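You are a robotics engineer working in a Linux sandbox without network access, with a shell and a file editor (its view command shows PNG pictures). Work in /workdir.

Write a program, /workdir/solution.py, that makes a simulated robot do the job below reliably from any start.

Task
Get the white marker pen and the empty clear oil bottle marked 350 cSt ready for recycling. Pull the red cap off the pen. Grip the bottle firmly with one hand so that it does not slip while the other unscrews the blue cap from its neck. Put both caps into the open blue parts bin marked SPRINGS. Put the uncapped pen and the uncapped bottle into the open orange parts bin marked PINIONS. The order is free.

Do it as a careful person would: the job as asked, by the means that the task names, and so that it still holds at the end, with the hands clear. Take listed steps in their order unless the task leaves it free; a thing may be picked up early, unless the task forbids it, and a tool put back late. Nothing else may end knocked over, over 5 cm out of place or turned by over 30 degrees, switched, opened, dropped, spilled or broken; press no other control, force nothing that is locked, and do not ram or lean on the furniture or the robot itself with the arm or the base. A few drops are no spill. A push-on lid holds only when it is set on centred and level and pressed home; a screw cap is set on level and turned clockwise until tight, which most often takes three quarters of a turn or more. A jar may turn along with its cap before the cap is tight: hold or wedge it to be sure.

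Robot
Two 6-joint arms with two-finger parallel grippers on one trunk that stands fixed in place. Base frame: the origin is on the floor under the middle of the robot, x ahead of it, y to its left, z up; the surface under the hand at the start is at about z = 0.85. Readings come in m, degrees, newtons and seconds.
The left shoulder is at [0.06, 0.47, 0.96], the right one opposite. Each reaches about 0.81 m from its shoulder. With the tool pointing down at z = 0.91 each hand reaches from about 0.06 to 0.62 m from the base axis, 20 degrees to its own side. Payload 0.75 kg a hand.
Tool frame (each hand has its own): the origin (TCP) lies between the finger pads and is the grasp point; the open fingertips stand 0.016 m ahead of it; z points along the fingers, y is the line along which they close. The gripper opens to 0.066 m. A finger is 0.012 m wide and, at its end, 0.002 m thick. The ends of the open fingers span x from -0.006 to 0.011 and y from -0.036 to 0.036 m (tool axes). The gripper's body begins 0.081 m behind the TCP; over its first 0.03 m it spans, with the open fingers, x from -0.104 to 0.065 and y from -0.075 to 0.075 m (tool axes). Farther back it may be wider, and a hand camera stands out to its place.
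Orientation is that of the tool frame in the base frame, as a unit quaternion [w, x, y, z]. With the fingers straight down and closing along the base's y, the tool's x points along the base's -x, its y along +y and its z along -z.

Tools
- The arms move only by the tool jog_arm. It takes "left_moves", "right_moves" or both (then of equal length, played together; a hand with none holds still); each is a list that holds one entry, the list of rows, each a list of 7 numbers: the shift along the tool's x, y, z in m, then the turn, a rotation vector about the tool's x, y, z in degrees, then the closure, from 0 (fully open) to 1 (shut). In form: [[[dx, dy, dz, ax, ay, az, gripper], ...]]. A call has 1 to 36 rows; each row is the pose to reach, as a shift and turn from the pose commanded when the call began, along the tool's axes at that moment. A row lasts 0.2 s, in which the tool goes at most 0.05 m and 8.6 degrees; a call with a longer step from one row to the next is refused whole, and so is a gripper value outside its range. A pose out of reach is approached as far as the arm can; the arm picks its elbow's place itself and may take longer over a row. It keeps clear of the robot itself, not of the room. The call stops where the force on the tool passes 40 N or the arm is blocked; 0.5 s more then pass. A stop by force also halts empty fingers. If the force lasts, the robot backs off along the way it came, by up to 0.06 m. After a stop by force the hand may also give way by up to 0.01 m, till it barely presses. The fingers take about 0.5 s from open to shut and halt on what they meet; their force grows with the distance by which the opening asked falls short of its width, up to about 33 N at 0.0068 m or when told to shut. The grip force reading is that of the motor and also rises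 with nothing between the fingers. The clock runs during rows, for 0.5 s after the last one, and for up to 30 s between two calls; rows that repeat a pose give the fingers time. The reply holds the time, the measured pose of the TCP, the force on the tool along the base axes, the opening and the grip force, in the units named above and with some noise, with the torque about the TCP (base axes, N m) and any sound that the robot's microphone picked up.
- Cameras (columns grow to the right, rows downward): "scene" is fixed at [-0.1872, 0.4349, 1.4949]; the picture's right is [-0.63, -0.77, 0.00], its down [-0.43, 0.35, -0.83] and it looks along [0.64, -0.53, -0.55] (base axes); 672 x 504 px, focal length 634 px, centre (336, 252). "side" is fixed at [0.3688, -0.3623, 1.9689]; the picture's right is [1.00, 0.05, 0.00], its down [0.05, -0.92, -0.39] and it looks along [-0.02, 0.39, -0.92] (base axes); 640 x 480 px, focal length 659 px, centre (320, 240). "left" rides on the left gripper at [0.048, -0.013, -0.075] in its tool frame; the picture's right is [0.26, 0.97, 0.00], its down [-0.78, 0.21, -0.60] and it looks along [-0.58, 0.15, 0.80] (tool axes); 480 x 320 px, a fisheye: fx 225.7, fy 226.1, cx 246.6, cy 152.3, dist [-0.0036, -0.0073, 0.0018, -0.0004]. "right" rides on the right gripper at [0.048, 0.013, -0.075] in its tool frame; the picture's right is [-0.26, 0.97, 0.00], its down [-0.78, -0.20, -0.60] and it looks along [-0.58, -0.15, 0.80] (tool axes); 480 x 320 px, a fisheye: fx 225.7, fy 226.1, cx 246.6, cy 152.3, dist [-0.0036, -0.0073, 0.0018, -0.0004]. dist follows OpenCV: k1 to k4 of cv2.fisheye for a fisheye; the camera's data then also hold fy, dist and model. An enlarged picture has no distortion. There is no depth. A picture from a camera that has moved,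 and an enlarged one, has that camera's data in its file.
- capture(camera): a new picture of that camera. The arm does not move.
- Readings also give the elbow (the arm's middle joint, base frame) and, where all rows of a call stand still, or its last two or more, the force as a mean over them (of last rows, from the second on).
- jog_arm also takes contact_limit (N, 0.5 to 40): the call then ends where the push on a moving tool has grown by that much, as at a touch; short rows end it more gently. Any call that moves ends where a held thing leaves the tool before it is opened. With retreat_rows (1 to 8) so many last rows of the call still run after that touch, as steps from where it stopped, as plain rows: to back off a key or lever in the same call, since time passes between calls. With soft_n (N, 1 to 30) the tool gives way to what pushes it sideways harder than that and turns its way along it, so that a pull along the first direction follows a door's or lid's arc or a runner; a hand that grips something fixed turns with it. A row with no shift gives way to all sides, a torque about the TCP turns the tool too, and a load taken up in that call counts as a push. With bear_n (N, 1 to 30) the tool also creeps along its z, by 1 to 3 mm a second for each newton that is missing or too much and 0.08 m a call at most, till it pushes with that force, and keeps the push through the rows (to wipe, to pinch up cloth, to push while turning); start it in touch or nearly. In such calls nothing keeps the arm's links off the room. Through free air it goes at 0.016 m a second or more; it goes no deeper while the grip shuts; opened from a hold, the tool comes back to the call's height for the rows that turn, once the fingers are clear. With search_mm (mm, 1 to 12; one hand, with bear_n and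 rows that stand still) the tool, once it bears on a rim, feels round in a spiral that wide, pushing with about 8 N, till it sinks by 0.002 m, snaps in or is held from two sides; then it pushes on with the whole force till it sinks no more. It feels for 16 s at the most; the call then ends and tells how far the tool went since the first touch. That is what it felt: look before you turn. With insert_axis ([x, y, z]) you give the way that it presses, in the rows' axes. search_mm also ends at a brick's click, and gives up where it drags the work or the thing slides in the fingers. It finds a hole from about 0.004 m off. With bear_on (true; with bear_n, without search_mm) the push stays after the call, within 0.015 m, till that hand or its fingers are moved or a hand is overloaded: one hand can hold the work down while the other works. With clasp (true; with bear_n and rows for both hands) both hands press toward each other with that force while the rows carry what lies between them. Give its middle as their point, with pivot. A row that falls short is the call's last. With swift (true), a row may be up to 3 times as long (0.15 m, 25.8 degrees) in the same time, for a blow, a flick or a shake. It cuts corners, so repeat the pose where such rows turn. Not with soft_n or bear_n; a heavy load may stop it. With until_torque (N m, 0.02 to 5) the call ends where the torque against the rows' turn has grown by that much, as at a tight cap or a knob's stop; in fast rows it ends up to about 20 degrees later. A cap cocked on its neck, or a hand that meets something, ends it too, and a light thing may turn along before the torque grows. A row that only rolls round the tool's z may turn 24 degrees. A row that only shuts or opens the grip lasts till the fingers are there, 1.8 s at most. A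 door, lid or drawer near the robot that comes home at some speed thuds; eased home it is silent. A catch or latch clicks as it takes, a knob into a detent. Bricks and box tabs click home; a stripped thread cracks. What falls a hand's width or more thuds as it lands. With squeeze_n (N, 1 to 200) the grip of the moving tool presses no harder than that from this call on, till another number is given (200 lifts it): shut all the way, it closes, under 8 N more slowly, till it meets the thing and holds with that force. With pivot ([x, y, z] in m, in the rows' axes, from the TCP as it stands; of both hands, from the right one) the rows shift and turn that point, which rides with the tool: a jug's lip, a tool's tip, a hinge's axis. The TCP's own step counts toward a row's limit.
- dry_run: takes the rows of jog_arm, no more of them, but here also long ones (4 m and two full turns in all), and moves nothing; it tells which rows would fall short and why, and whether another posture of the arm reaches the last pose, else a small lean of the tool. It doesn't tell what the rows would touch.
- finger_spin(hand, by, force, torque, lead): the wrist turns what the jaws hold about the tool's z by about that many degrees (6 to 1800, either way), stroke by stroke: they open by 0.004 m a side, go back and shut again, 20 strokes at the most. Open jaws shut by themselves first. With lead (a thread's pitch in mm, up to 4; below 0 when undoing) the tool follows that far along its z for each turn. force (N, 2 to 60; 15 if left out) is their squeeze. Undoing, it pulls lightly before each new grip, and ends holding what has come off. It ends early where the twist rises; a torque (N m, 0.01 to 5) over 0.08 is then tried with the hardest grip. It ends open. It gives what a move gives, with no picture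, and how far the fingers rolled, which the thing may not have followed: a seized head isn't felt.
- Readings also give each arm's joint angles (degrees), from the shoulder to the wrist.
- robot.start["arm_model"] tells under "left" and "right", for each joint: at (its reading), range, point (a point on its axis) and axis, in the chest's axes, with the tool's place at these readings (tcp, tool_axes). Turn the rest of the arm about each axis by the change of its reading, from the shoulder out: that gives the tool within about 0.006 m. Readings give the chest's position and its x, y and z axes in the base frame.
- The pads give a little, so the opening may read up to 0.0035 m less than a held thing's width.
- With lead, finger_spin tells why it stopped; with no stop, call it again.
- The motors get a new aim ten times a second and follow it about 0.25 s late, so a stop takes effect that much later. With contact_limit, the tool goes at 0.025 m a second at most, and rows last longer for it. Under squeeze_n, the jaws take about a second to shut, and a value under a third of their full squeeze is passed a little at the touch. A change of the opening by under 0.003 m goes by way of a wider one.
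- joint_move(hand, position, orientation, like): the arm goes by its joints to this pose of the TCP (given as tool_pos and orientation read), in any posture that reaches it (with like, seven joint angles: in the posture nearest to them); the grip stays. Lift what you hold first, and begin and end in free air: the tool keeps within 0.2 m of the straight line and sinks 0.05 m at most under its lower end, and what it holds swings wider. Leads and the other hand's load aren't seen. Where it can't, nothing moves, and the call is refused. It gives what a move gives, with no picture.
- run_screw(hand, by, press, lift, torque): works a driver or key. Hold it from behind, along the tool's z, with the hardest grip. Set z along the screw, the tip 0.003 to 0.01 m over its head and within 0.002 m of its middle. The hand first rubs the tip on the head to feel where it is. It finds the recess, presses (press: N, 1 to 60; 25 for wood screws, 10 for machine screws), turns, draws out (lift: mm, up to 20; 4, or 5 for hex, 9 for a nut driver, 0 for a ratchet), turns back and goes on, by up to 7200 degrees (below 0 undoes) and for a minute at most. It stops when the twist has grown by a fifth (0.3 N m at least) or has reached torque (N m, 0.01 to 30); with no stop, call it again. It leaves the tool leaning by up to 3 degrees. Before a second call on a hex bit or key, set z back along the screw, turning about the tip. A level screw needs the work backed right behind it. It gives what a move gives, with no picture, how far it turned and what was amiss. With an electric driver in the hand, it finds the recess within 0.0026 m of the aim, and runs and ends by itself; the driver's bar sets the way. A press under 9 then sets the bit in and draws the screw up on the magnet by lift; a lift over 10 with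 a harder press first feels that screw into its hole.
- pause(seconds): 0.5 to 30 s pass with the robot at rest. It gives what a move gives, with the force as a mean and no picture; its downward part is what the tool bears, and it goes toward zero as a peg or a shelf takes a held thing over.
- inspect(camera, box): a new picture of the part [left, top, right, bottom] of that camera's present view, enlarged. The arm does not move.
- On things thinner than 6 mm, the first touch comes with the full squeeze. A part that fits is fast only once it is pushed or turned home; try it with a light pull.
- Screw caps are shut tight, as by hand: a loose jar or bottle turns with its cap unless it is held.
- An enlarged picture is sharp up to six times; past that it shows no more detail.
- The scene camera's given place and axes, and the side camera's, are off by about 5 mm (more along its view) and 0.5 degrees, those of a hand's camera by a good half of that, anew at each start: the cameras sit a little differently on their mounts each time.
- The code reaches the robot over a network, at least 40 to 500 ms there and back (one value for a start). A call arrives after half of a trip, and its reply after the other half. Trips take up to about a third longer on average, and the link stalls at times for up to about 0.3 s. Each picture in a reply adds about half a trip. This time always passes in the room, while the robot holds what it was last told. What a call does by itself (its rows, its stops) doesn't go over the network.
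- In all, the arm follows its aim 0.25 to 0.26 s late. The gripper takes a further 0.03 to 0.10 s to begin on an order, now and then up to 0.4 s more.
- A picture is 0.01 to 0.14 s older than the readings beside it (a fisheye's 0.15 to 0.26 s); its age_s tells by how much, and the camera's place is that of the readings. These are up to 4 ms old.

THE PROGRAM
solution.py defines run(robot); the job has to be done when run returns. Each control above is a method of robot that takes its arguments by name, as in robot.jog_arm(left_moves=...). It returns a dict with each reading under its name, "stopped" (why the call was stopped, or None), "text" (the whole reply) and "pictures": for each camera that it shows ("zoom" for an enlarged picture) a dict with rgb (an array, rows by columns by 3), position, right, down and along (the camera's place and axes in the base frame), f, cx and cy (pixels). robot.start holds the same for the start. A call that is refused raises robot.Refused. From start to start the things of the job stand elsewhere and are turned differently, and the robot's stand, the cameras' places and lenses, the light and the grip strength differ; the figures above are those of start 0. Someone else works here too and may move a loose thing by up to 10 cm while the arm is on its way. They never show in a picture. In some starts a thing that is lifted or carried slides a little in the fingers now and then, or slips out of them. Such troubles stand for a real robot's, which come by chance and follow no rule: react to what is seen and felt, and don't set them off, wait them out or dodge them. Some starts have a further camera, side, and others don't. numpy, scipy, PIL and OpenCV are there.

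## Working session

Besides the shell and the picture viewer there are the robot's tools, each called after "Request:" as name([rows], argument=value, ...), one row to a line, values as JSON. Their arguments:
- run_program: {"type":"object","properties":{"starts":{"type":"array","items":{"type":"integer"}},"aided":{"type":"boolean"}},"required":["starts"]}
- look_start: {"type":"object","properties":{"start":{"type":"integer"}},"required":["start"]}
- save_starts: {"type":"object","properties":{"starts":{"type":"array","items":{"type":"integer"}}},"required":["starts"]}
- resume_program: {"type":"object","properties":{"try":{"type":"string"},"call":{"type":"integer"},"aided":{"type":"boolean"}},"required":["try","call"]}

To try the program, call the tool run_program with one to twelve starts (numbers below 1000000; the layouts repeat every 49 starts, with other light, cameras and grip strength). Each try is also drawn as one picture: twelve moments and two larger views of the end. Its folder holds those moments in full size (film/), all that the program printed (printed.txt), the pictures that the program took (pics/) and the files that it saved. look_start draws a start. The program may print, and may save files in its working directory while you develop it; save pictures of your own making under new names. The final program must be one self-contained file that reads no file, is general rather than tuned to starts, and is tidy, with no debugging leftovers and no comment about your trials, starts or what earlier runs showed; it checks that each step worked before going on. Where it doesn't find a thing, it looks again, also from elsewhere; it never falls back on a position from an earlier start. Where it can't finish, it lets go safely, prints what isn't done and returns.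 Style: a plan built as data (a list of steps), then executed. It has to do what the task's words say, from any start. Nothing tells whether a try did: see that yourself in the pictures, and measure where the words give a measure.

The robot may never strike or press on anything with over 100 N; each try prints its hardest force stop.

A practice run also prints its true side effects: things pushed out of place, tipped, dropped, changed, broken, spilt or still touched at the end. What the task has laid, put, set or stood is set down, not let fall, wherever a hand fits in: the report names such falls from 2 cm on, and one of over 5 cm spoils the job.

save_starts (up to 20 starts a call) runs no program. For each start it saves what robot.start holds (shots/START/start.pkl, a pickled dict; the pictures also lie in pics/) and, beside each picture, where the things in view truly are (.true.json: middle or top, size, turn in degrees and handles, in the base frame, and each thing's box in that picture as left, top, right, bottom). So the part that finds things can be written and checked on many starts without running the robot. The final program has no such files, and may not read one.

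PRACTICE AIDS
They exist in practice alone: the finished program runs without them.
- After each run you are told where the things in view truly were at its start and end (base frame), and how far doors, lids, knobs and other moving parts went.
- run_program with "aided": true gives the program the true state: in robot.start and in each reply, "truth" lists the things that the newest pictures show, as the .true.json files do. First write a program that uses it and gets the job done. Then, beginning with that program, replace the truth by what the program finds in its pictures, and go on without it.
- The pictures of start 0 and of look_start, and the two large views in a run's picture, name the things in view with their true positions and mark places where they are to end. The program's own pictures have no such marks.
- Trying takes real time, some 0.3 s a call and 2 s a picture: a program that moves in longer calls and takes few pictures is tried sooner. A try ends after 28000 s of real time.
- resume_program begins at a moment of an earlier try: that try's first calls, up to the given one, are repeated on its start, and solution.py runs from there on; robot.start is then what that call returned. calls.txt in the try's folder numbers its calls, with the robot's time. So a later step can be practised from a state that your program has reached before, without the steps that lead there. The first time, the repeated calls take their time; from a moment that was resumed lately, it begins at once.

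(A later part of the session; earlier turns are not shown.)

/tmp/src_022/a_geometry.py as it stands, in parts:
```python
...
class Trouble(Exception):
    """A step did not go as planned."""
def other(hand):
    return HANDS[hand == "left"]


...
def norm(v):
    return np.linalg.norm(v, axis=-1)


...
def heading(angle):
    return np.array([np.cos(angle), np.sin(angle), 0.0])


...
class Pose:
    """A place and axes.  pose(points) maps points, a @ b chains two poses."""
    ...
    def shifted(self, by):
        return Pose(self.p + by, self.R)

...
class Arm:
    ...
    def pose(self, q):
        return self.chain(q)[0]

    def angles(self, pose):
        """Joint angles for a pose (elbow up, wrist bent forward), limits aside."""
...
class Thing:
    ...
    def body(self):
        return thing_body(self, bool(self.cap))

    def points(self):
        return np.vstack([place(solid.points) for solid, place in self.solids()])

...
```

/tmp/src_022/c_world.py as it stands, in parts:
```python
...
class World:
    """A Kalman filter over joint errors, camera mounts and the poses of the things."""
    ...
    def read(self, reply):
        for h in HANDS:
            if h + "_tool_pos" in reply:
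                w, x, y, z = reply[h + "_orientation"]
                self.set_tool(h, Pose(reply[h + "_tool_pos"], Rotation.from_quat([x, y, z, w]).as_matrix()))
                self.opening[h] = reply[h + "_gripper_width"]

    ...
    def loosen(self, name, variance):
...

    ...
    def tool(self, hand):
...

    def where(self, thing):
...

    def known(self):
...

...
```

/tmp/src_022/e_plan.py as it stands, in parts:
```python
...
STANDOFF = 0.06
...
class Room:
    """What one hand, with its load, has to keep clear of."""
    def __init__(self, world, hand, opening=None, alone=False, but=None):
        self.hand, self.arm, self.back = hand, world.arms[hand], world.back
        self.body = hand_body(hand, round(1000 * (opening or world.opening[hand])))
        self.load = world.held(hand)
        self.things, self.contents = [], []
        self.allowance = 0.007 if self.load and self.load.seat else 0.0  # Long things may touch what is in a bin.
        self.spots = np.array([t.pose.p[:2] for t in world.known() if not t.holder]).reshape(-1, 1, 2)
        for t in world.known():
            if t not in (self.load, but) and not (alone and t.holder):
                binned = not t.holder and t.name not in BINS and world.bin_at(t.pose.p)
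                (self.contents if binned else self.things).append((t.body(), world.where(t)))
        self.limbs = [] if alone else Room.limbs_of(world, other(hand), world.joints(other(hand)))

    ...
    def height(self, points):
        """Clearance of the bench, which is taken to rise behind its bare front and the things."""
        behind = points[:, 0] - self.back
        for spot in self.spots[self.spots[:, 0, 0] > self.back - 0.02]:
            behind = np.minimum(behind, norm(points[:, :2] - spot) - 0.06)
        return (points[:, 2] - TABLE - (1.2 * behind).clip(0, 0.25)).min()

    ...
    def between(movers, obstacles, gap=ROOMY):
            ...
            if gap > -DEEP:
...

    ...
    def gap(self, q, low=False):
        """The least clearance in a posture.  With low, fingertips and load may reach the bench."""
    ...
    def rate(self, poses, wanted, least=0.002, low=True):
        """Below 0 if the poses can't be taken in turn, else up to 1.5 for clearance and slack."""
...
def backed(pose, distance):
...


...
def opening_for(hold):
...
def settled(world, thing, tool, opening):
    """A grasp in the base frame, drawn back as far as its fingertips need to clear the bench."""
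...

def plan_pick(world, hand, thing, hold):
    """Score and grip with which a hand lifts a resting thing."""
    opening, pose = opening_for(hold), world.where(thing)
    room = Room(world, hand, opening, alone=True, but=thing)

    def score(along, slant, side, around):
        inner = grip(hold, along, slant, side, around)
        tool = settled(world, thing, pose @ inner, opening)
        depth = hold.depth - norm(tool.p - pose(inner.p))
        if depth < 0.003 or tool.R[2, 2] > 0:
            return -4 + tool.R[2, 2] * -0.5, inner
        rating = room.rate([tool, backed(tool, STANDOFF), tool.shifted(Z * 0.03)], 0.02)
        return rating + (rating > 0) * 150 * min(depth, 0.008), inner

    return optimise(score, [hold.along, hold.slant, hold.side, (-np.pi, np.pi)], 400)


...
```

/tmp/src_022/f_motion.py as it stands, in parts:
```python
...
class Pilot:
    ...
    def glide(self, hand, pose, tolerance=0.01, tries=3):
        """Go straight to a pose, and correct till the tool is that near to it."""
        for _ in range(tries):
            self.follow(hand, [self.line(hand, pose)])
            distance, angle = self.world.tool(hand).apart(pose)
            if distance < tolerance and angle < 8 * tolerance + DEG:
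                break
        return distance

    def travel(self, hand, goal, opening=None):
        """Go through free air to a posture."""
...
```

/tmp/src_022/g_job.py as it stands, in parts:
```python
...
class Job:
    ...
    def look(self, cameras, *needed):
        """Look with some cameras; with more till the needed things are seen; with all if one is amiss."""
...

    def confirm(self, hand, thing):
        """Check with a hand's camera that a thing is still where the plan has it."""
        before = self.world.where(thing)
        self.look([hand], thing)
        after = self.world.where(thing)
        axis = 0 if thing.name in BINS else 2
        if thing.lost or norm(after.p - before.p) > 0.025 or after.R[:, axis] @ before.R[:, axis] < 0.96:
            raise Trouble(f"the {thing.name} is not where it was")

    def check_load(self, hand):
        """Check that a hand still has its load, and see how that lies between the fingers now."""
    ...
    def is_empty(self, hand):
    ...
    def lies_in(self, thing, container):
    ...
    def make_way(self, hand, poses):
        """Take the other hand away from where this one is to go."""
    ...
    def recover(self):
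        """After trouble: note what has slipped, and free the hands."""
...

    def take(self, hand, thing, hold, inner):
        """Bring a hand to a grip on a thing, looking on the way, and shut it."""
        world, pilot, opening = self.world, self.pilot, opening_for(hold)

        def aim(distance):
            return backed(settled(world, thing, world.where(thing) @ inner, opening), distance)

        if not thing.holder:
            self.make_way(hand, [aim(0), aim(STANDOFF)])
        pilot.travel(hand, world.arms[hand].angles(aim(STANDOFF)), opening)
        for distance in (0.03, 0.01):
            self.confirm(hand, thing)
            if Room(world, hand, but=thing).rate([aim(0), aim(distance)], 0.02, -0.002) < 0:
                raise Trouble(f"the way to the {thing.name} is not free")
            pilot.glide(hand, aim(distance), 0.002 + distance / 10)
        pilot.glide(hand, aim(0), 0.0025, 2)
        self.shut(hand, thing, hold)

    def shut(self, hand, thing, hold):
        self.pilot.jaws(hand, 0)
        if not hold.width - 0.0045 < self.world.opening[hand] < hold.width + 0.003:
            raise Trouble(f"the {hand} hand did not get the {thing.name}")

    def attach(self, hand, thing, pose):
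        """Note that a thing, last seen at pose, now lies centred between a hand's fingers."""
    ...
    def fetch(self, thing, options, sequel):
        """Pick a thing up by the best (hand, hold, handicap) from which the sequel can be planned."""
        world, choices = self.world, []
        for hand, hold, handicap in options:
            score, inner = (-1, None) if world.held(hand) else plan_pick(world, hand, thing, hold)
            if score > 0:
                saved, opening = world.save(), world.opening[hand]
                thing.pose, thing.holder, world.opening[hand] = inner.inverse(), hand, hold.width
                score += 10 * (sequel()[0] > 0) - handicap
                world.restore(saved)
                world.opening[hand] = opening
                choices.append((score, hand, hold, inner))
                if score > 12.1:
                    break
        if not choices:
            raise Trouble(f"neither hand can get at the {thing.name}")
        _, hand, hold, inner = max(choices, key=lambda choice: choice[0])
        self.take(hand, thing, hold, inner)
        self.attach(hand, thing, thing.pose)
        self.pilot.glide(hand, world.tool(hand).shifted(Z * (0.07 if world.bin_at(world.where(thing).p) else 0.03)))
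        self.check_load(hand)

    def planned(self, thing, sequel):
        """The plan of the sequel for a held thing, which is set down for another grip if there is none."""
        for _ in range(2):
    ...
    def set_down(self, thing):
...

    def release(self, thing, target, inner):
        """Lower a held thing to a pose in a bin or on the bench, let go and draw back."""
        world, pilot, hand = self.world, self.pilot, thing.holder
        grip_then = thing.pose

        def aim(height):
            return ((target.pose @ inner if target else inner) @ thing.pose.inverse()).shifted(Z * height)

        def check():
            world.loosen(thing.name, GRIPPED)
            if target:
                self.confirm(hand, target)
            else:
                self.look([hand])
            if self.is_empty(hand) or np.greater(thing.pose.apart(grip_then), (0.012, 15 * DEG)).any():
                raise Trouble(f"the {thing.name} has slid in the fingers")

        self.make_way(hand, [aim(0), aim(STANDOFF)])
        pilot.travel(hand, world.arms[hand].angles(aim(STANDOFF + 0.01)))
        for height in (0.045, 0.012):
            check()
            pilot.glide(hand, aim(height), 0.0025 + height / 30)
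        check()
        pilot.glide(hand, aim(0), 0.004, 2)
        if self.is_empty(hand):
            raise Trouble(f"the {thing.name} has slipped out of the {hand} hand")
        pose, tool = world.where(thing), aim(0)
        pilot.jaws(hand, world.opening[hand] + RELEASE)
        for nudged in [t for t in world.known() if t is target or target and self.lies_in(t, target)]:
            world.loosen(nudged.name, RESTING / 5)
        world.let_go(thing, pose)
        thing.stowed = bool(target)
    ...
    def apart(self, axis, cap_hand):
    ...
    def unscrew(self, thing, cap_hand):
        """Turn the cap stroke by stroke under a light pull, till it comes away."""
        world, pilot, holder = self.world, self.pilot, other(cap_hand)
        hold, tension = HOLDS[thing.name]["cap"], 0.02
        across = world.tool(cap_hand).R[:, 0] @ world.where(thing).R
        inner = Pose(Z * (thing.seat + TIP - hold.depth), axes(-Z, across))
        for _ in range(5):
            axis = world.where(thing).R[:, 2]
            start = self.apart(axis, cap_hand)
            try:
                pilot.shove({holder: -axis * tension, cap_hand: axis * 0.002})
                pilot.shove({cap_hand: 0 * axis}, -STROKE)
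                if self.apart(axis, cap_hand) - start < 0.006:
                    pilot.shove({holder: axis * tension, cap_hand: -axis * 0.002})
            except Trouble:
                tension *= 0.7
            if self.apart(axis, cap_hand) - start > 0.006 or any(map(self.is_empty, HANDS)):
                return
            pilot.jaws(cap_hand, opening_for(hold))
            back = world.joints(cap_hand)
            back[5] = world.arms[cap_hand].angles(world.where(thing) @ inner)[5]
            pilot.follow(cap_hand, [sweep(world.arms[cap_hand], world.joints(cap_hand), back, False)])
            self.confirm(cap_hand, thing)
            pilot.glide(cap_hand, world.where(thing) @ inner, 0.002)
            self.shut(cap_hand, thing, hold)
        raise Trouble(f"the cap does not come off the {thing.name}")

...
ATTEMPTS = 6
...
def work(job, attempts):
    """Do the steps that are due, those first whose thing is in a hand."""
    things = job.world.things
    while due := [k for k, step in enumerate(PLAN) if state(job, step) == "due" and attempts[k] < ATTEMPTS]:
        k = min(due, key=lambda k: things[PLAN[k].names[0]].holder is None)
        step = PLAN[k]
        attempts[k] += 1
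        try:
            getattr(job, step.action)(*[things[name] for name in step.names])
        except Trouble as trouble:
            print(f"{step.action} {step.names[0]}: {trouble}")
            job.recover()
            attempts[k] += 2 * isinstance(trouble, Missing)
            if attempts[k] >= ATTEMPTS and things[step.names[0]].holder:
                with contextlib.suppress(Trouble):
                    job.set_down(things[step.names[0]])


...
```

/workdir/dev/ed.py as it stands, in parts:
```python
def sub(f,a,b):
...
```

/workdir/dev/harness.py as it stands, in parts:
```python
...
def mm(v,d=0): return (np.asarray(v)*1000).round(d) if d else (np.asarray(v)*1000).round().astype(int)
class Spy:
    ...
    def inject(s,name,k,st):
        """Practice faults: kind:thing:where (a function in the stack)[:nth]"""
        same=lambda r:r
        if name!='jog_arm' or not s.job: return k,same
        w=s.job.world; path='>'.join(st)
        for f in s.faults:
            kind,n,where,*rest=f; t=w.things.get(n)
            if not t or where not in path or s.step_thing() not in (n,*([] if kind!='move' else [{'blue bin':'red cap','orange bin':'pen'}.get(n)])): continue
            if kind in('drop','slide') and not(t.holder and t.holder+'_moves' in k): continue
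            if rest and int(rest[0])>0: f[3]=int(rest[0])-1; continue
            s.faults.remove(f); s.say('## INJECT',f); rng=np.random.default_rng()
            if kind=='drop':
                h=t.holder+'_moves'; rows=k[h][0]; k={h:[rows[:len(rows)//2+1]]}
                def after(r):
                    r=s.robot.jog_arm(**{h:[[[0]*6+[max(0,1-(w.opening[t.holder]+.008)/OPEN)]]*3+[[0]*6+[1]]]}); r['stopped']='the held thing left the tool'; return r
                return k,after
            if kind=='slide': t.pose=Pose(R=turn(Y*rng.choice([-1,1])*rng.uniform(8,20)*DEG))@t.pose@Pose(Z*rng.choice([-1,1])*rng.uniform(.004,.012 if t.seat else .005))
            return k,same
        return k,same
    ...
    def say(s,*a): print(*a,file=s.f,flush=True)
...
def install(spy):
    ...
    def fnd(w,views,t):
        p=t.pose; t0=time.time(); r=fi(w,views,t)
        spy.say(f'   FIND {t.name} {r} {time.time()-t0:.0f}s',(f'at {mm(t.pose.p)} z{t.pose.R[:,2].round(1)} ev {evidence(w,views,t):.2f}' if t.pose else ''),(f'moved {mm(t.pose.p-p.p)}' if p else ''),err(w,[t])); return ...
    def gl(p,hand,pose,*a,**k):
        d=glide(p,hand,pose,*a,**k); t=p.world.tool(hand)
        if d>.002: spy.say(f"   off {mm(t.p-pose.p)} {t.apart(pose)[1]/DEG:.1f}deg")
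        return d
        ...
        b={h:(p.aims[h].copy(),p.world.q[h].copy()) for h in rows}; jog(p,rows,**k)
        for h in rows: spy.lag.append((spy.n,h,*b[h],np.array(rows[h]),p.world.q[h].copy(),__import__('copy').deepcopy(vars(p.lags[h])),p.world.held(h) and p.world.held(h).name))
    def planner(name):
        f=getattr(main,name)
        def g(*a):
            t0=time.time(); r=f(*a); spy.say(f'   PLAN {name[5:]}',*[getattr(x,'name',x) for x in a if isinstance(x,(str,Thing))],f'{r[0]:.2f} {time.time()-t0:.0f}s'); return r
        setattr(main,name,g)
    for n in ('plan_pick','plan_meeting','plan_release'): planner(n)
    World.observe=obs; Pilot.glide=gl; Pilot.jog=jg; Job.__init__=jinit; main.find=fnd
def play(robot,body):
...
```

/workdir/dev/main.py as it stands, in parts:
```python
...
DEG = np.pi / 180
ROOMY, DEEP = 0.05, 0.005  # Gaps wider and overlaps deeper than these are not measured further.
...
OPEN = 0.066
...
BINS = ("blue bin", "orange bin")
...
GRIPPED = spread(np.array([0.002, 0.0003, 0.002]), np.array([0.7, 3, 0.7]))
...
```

```bash
cd /workdir/dev && export OMP_NUM_THREADS=1 && python3 slides.py 023; cd ..; for d in runs/023*; do echo "$(basename $d) $(grep PLAN $d/log.txt | awk '{printf "%s:%s:%s ", substr($2,1,4), $3, $(NF-1)}')"; done; grep -h "FIND" runs/023*/log.txt | grep moved | cut -c1-150
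```

```text
023_start14  26:pen[ 0 -1 -4] 27:pen[71  2 -6] 36:red cap[ 8 -7 -5] 102:blue cap[-2 -7 -2] 116:bottle[ 1  5 -4]
023_start20  26:pen[72 -1 16] 98:blue cap[-3  3  3]
023_start24  26:pen[70 -2  5] 45:pen[-22   1 -18] 109:bottle[ 3 -4  1] 110:bottle[-2  2  4]
023_start27  25:pen[66  0 33]
023_start28  25:pen[62 -3 41] 31:red cap[-6 10 -1] 32:red cap[  0 -13  -3] 100:blue cap[ 7  7 -1] 114:bottle[ 1 -9  5]
023_start29  25:pen[57  3 49] 46:pen[-3  3 -3] 112:bottle[-4 -3 -3]
023_start30  27:pen[76  2 -3] 97:bottle[10  7 -3] 98:bottle[-10  -7   3] 113:bottle[ 0  8 -5]
023_start36  27:pen[61  6 43] 33:red cap[ 3 -6  2] 48:pen[ 1 -4 -3] 49:pen[-1 14 -4] 101:blue cap[-4  5  5] 116:bottle[ 8 11  6]
023_start43  27:pen[65  6 41] 51:pen[-2 10  0] 105:blue cap[ 5 -2  0] 119:bottle[ 5 -1  4]
023_start48  26:pen[66 -1 37] 32:red cap[-7  6 -7] 33:red cap[ 0 -6 -4] 98:blue cap[-13  -2 -11] 99:blue cap[ 3  0 -3]
023_start14 pick:right:1.88 meet:pen:3.20 pick:left:-3.38 pick:left:-3.38 pick:right:1.67 meet:pen:3.16 meet:pen:3.20 rele:red:8.44 rele:pen:8.09 pick:left:2.49 meet:bottle:2.76 meet:bottle:2.76 rele:blue:8.37 rele:bottle:7.81 
023_start20 pick:right:1.64 meet:pen:3.25 pick:left:-3.38 pick:left:-3.38 pick:right:-3.01 meet:pen:3.26 rele:red:8.45 rele:pen:8.33 pick:left:2.49 meet:bottle:2.76 meet:bottle:2.78 rele:blue:8.29 rele:bottle:7.90 
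023_start24 pick:right:1.78 meet:pen:3.16 pick:left:-3.38 pick:left:-3.38 pick:right:2.55 meet:pen:3.26 meet:pen:3.19 rele:red:8.43 rele:pen:8.40 pick:left:2.50 meet:bottle:2.74 meet:bottle:2.74 rele:blue:8.26 rele:bottle:7.93 
023_start27 pick:right:2.51 meet:pen:3.29 meet:pen:3.31 rele:red:8.26 rele:pen:8.19 pick:left:2.51 meet:bottle:2.74 meet:bottle:2.73 rele:blue:8.42 rele:bottle:7.83 
023_start28 pick:right:2.66 meet:pen:3.31 meet:pen:3.31 rele:red:8.23 rele:pen:8.29 pick:left:2.20 meet:bottle:2.76 meet:bottle:2.75 rele:blue:8.35 rele:bottle:7.90 
023_start29 pick:right:2.41 meet:pen:3.29 meet:pen:3.31 rele:red:8.28 rele:pen:8.13 pick:left:2.49 meet:bottle:2.78 meet:bottle:2.73 rele:blue:8.34 rele:bottle:7.87 
023_start30 pick:right:2.21 meet:pen:3.20 meet:pen:3.30 rele:red:8.44 rele:pen:8.27 pick:left:2.30 meet:bottle:2.83 meet:bottle:2.81 rele:blue:8.16 rele:bottle:7.81 
023_start36 pick:right:2.23 meet:pen:3.27 meet:pen:3.27 rele:red:8.24 rele:pen:7.96 pick:left:2.33 meet:bottle:2.75 meet:bottle:2.79 rele:blue:8.35 rele:bottle:7.81 
023_start43 pick:right:2.67 meet:pen:3.28 meet:pen:3.29 rele:red:8.27 rele:pen:8.29 pick:left:2.50 meet:bottle:2.73 meet:bottle:2.76 rele:blue:8.25 rele:bottle:7.87 
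023_start48 pick:right:2.45 meet:pen:3.27 meet:pen:3.30 rele:red:8.32 rele:pen:8.12 pick:left:2.51 meet:bottle:2.83 meet:bottle:2.76 rele:blue:8.36 rele:bottle:7.89 
   FIND blue bin True 1s at [ 341 -135  875] z[-0.  0.  1.] ev 0.34 moved [-62   7   0]  err pen[-4  6  1] err red cap[-7  4  4]
```

```bash
cd /workdir && cat dev/seg.sh | head -5; awk '/^[0-9]/{n=$1} n>=92 && n<=106' runs/023_start48/log.txt | cut -c1-190; echo; awk '/^[0-9]/{n=$1} n>=40 && n<=52' runs/023_start24/log.txt | cut -c1-190
```

```text
#!/bin/bash
# seg.sh RUN FROM TO
awk -v a=$2 -v b=$3 '/^[0-9]/{n=$1} n>=a&&n<=b' /workdir/runs/$1*/log.txt | sed -e 's/^\([0-9]*\) \(uncap\|stow\)>/\1 /' | if [ -z "$4" ]; then sed -e 's/ err [a-z ]*\[[^]]*\]//g'; else python3 -c "
import sys,re
for l in sys.stdin: print(re.sub(r' err (?!$4)[a-z ]*\[[^]]*\]','',l.rstrip()))"; fi | sed -e 's/\[ */[/g; s/  */ /g' | cut -c1-170
92 uncap>pull>shove L4 p[357 130 947] F[ 17 -12   0] w34.7 R4 p[ 393    2 1050] F[16 14 -1] w24.5 t162
93 uncap>check_load>look left 
   seen orange bin,blue bin,bottle err bottle[-1  0  3] err blue cap[1 1 1]
94 uncap>check_load>look right 
   seen orange bin,blue cap tool[-2  1  0] err bottle[-1 -1  3] err blue cap[0 1 0]
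95 stow>locate>look scene 
   seen orange bin,red cap,blue bin err red cap[-3 -4  0] err bottle[-1 -1  3] err blue cap[0 2 0]
96 stow>locate>look side 
   seen orange bin,pen,bottle,blue cap,blue bin err pen[-3 -1  0] err bottle[-1 -2  2] err blue cap[-1 -1  1]
   PLAN release blue cap blue bin 8.36 2s
97 stow>release>make_way>travel L4 p[357 131 996] F[ -1   0 -10] w34.7 t167
98 stow>release>travel R22 p[ 317 -164 1001] F[13 12  1] w24.5 t172
99 stow>release>travel R8 p[ 307 -187  945] F[-10 -11  -3] w24.5 t174
100 stow>release>check>confirm>look right 
   seen blue cap,red cap,blue bin tool[ 2 -1  3] err red cap[-3 -4  0] err bottle[-1  0  2] err blue cap[-3 -3  2]
101 stow>release>glide R3 p[ 305 -186  916] F[1 1 6] w24.5 t176
102 stow>release>check>confirm>look right 
   seen red cap,blue bin err red cap[-3 -4  0] err bottle[-1  0  2] err blue cap[-2 -3  2]
103 stow>release>glide R3 p[ 304 -186  884] F[2 2 7] w24.5 t177
104 stow>release>check>confirm>look right 
   seen red cap,blue bin err red cap[-3 -4  0] err bottle[-1  0  2] err blue cap[-2 -3  2]
105 stow>release>glide R3 p[ 305 -186  872] F[-1  0  9] w24.5 t178
106 stow>release>jaws R3 p[ 306 -186  872] F[ 2  3 11] w33.3 t180
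   TRUE bin at [ 332 -179  875] 80.0

40 stow>release>glide R4 p[ 331 -186  951] F[ 1  1 -8] w24.7 t81
41 stow>look right 
   seen red cap,blue bin[-2  0  0] err pen[-3 -3 -1] err red cap[-1 -5 -1]
42 stow>locate>look scene 
   seen orange bin,red cap,bottle,blue bin[-2 -1  0] err pen[-3 -3 -1] err red cap[-3 -6  0] err bottle[0 1 0]
43 stow>locate>look side 
   seen orange bin,bottle,pen,blue bin err pen[-3 -3 -1] err bottle[0 1 0]
   PLAN release pen orange bin 8.40 2s
44 stow>release>make_way>park>travel R14 p[ 385 -578 1116] F[-6  4 -3] w24.7 t88
45 stow>release>travel L20 p[304 136 937] F[-14  15  -3] w13.4 t93
46 stow>release>check>confirm>look left 
   seen orange bin tool[ 5  1 -2] err pen[-5 -2 -2]
47 stow>release>glide L3 p[296 133 913] F[ 4 -3  7] w13.4 t95
   off [-1 -2  2] 0.1deg
48 stow>release>check>confirm>look left 
   seen orange bin err pen[-5 -2 -2]
49 stow>release>glide L3 p[295 135 879] F[ 2 -4  5] w13.4 t97
50 stow>release>check>confirm>look left 
   seen orange bin err pen[-5 -2 -3]
51 stow>release>glide L3 p[295 136 867] F[ 3 -4  6] w13.4 t99
52 stow>release>jaws L3 p[295 136 867] F[ 7 -7 10] w22.1 t100
   TRUE bin at [301 113 875] 136.0
```

```bash
cd /workdir/dev && export OMP_NUM_THREADS=1 && cat > slides2.py <<'E'
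from harness import *
import glob
for f in sorted(glob.glob(f'/workdir/runs/{sys.argv[1]}*/events.pkl')):
    start,ev=pickle.load(open(f,'rb')); last={}; o=''; prev=0
    for e in ev:
        if e[0]!='see': continue
        for n,(p,h,c,l) in e[4]['things'].items():
            if not h: last.pop(n,None); continue
            p=Pose(*p)
            if n in last and last[n][1]==h:
                d=norm(p.p-last[n][0].p); a=np.arccos(np.clip(p.R[:,2]@last[n][0].R[:,2],-1,1))/DEG
                if d>.003 or a>4: o+=f' {prev}:{n} {d*1000:.0f}mm {a:.0f}deg;'
            last[n]=p,h
        prev=e[1]
    print(f.split('/')[3],o)
E
python3 slides2.py 023; python3 slides2.py 020; python3 slides2.py 019
```

```text
023_start14  73:bottle 3mm 1deg; 98:blue cap 4mm 1deg;
023_start20 
023_start24  91:bottle 3mm 1deg;
023_start27  26:pen 4mm 1deg;
023_start28  26:pen 4mm 5deg; 71:bottle 4mm 2deg;
023_start29  12:pen 3mm 1deg;
023_start30  69:bottle 3mm 1deg;
023_start36  72:bottle 3mm 2deg;
023_start43  28:pen 3mm 1deg; 100:bottle 4mm 1deg;
023_start48  30:pen 4mm 1deg; 69:bottle 3mm 1deg;
020_start1014  94:bottle 3mm 3deg;
020_start112  13:pen 3mm 3deg;
020_start220  38:pen 3mm 8deg; 40:pen 3mm 5deg;
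020_start5036  13:pen 5mm 1deg; 29:pen 4mm 1deg; 93:bottle 5mm 3deg;
020_start69  29:pen 5mm 2deg; 95:bottle 5mm 1deg;
020_start70024  27:pen 3mm 5deg; 94:blue cap 4mm 1deg;
019_start10  67:bottle 4mm 2deg; 91:bottle 9mm 3deg;
019_start11  95:blue cap 4mm 1deg;
019_start12 
019_start16  30:red cap 4mm 1deg;
019_start4  29:pen 4mm 0deg; 98:bottle 3mm 2deg; 99:blue cap 4mm 0deg;
019_start5  29:pen 4mm 6deg; 70:bottle 4mm 2deg; 97:blue cap 4mm 1deg;
019_start6  98:blue cap 3mm 6deg;
019_start8  28:pen 4mm 5deg; 71:bottle 3mm 2deg; 97:blue cap 3mm 2deg;
```

```bash
cd /workdir && awk '/^[0-9]/{n=$1} n<=34' runs/023_start14/log.txt | sed -e 's/ err [a-z ]*\[[^]]*\]//g' | cut -c1-140 | grep -v "PLAN\|  off\|FIND.*ev 0.[0-9]* *$"
```

```text
   seen 
   seen 
   seen 
   seen 
1 uncap>locate>look scene 
   TRUE pen at [ 510 -109  858] 0.0 90
   TRUE bin at [ 406 -143  875] -161.0
   TRUE bin at [386  93 875] -157.0
   TRUE bottle at [512 121 905] -162.0 0
   seen orange bin,bottle,pen,blue bin
2 uncap>locate>look side 
   seen orange bin,bottle,pen,blue bin
3 uncap>fetch>take>make_way>park>travel L14 p[ 385  584 1112] F[-10  -5  -8] w66.0 t25
4 uncap>fetch>take>travel R19 p[ 514 -160  924] F[-13  -9   1] w33.0 t30
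   TRUE bin at [ 347 -138  875] -161.0
5 uncap>fetch>take>confirm>look right 
   seen pen[-5  0  0] tool[0 8 0]
6 uncap>fetch>take>glide R3 p[ 507 -165  890] F[6 4 5] w33.0 t32
7 uncap>fetch>take>glide R3 p[ 509 -168  890] F[21 12 -1] w33.0 t33
8 uncap>fetch>take>glide R3 p[ 508 -168  893] F[16 12 -2] w33.0 t35
9 uncap>fetch>take>confirm>look right 
   seen pen
10 uncap>fetch>take>glide R4 p[ 508 -168  878] F[5 2 6] w33.0 t37
11 uncap>fetch>take>glide R3 p[ 508 -166  867] F[4 2 6] w33.0 t38
12 uncap>fetch>take>shut>jaws R3 p[ 509 -166  866] F[17 10 11] w15.8 t40
13 uncap>fetch>glide R4 p[ 511 -165  896] F[ 1  0 -8] w15.8 t41
14 uncap>fetch>check_load>look right 
   seen pen[ 2  0 -1]
15 uncap>travel R13 p[416 -26 977] F[10 19 -1] w15.8 t48
16 uncap>glide R3 p[416 -25 973] F[ -7 -14   0] w15.8 t49
17 uncap>check_load>look right 
   seen pen
18 uncap>take>travel L20 p[ 385   87 1006] F[-10   9  -1] w33.0 t54
19 uncap>take>confirm>look left 
   seen orange bin tool[ 3  2 -5]
20 uncap>take>confirm>look right 
   seen pen
21 uncap>take>glide L3 p[392  68 986] F[-11  10   0] w33.0 t57
22 uncap>take>confirm>look left 
   seen orange bin
23 uncap>take>confirm>look right 
   seen pen
24 uncap>take>glide L3 p[393  55 972] F[-10  10   0] w33.0 t59
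25 uncap>take>glide L3 p[392  50 963] F[-10  10   0] w33.0 t61
26 uncap>take>shut>jaws L3 p[394  50 963] F[-5  7  2] w15.8 t62
27 uncap>pull>shove L4 p[376  81 946] F[ 12 -11   0] w15.5 R4 p[434 -54 962] F[10 16 -3] w15.8 HEARD pop t64
28 uncap>check_load>look left 
   seen orange bin
29 uncap>check_load>look right 
   seen red cap[ 2  0 -1]
30 stow>locate>look scene 
   seen orange bin,bottle,pen MISSING blue bin
31 stow>locate>look side 
   seen orange bin,bottle,pen
32 stow>locate>look left 
   seen orange bin,pen
33 stow>locate>look right 
   seen red cap
   FIND blue bin True 1s at [ 341 -135  875] z[-0.  0.  1.] ev 0.34 moved [-62   7   0] 
34 stow>release>make_way>travel L22 p[ 378  130 1141] F[ 3 -1  6] w15.5 t77
```

```bash
cd /workdir/dev && export OMP_NUM_THREADS=1 && python3 - <<'E'
from ed import *
between('g_job.py','    def confirm(self','        after = ','''    def confirm(self, cameras, thing):
        """Check that a thing is still where the plan has it."""
        before = self.world.where(thing)
        self.look(cameras, thing)
''')
between('g_job.py','    def take(self','    def shut','''    def take(self, hand, thing, hold, inner):
        """Bring a hand to a grip on a thing, looking on the way, and shut it."""
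        world, pilot, opening = self.world, self.pilot, opening_for(hold)
        arm = world.arms[hand]

        def aim(distance):
            return backed(settled(world, thing, world.where(thing) @ inner, opening), distance)

        if not thing.holder:
            self.make_way(hand, [aim(0), aim(STANDOFF)])
            above = hovering(Room(world, hand, opening), aim(STANDOFF), thing)
            if above:
                pilot.travel(hand, arm.angles(above), opening)
                self.confirm([hand, *world.cameras], thing)
        pilot.travel(hand, arm.angles(aim(STANDOFF)), opening)
        for distance, cameras in ((0.03, world.cameras), (0.01, [])):
            self.confirm([hand, *cameras], thing)
            if Room(world, hand, but=thing).rate([aim(0), aim(distance)], 0.02, -0.002) < 0:
                raise Trouble(f"the way to the {thing.name} is not free")
            pilot.glide(hand, aim(distance), 0.002 + distance / 10)
        pilot.glide(hand, aim(0), 0.0025, 2)
        self.shut(hand, thing, hold)

''')
sub('g_job.py','''        self.check_load(hand)

    def planned''','''        self.check_load(hand)
        self.look(world.cameras)

    def planned''')
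between('g_job.py','        def check():','        pilot.glide(hand, aim(0), 0.004, 2)','''        def check(*cameras):
            world.loosen(thing.name, GRIPPED)
            if target:
                self.confirm([hand, *cameras], target)
            else:
                self.look([hand, *cameras])
            if self.is_empty(hand) or np.greater(thing.pose.apart(grip_then), (0.012, 15 * DEG)).any():
                raise Trouble(f"the {thing.name} has slid in the fingers")

        self.make_way(hand, [aim(0), aim(STANDOFF)])
        pilot.travel(hand, world.arms[hand].angles(aim(STANDOFF + 0.01)))
        check(*world.cameras)
        if Room(world, hand).rate([aim(0), aim(0.025)], 0.012, -0.004) < 0:
            raise Trouble(f"the way down is not free for the {thing.name}")
        for height in (0.045, 0.012):
            pilot.glide(hand, aim(height), 0.0025 + height / 30)
            check()
''')
sub('g_job.py','self.confirm(cap_hand, thing)','self.confirm([cap_hand], thing)')
sub('e_plan.py','''def plan_pick(''','''def hovering(room, tool, thing):
    """A pose over the given one with the whole hand higher than a thing, if it isn't so already."""
    rise = thing.pose(thing.points())[:, 2].max() + 0.015 - tool(room.body.points)[:, 2].min()
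    above = tool.shifted(Z * rise)
    return above if rise > 0.02 and room.rate([above, tool], 0.02, -DEEP) > 0 else None


def plan_pick(''')
between('e_plan.py','        self.spots = ','        for t in world.known():','''        self.outposts = [t.pose.p[:2] for t in world.known() if not t.holder and t.pose.p[0] > world.back - 0.02]
''')
sub('e_plan.py','''        for spot in self.spots[self.spots[:, 0, 0] > self.back - 0.02]:
''','''        for spot in self.outposts:
''')
sub('f_motion.py','''                break
        return distance
''','''                return
''')
sub('g_job.py','''            if attempts[k] >= ATTEMPTS and things[step.names[0]].holder:
                with contextlib.suppress(Trouble):
                    job.set_down(things[step.names[0]])
''','''            if attempts[k] >= ATTEMPTS:
                job.give_up(things[step.names[0]])
''')
sub('g_job.py','''    def release(self''','''    def give_up(self, thing):
        """Set a thing down on the bench if a hand still has it."""
        for _ in range(3):
            if thing.holder:
                try:
                    self.set_down(thing)
                except Trouble:
                    self.recover()

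    def release(self''')
s=open('harness.py').read()
s=s.replace("d=glide(p,hand,pose,*a,**k); t=p.world.tool(hand)","glide(p,hand,pose,*a,**k); t=p.world.tool(hand); d=norm(t.p-pose.p)").replace("        return d\n","")
s=s.replace("""            if kind in('drop','slide') and not""","""            if kind in('move','blind'): continue
            if kind=='loose':
                if len(k)<2: continue
                s.faults.remove(f); s.say('## INJECT',f); h=other(t.holder) if rest[0]=='cap' else t.holder; m=h+'_moves'
                s.robot.jog_arm(**{m:[[[0]*6+[max(0,1-(w.opening[h]+.012)/OPEN)]]*3]}); k=dict(k); k[m]=[[r[:6]+[max(0,1-(w.opening[h]+.012)/OPEN)] for r in k[m][0]]]
                if len(rest)>1: k[m][0][-1]=k[m][0][-1]
                def after(r):
                    w.read(r); r=s.robot.jog_arm(**{m:[[[0]*6+[1]]*3]}); return r
                return k,after
            if kind in('drop','slide') and not""")
s=s.replace("""    World.observe=obs;""","""    def shifted(w,n,where):
        f=next((f for f in spy.faults if f[:3]==['move',n,where]),None)
        if not f: return
        spy.faults.remove(f); t=w.things[n]; rng=np.random.default_rng()
        for _ in range(200):
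            d=heading(rng.uniform(0,7))*rng.uniform(.05,.1); p=t.pose.shifted(d); inside=[u for u in w.known() if u is not t and spy.job.lies_in(u,t)]
            if w.front+.05<p.p[0]<w.back-.04 and all(t.body().gap(p,u.body(),w.where(u))>.025 for u in w.known() if u is not t and u not in inside): break
        spy.say('## INJECT',f,'really at',mm(t.pose.p),'believed',mm(p.p))
        for u in [t]+inside: u.pose=u.pose.shifted(d)
    def wrap(name):
        f=getattr(Job,name)
        def g(j,thing,*a):
            for n in j.world.things:
                if any(x[:2]==['move',n] and x[2]==name and (n==thing.name or n in BINS and name=='planned' and not thing.cap and (n=='blue bin')==('cap' in thing.name)) and (len(x)<4 or x[3]==thing.name) for x in spy.faults): shifted(j.world,n,name)
            return f(j,thing,*a)
        setattr(Job,name,g)
    wrap('fetch'); wrap('planned')
    World.observe=obs;""")
s=s.replace("""        p=t.pose; t0=time.time(); r=fi(w,views,t)""","""        b=next((f for f in spy.faults if f[:2]==['blind',t.name] and int(f[2])>0),None)
        if b: b[2]=int(b[2])-1; spy.say('   BLIND',t.name); return False
        p=t.pose; t0=time.time(); r=fi(w,views,t)""")
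s=s.replace("if not t or where not in path or","if not t or kind=='blind' or where not in path or")
open('harness.py','w').write(s)
E
cd .. && python3 build.py && dev/q.sh "move:pen:fetch,move:bottle:fetch" "noside,move:bottle:fetch,move:blue bin:planned:blue cap" "move:orange bin:planned:bottle,move:blue bin:planned:red cap,loose:pen:pull>shove:cap" "noside,blind:bottle:9,loose:pen:pull>shove:body" "blind:pen:4,loose:bottle:unscrew>shove:body" "noside,drop:blue cap:release>travel:0,move:pen:fetch,move:orange bin:planned:pen" && ls dev/queue
```

```text
10.txt
11.txt
12.txt
13.txt
14.txt
15.txt
```

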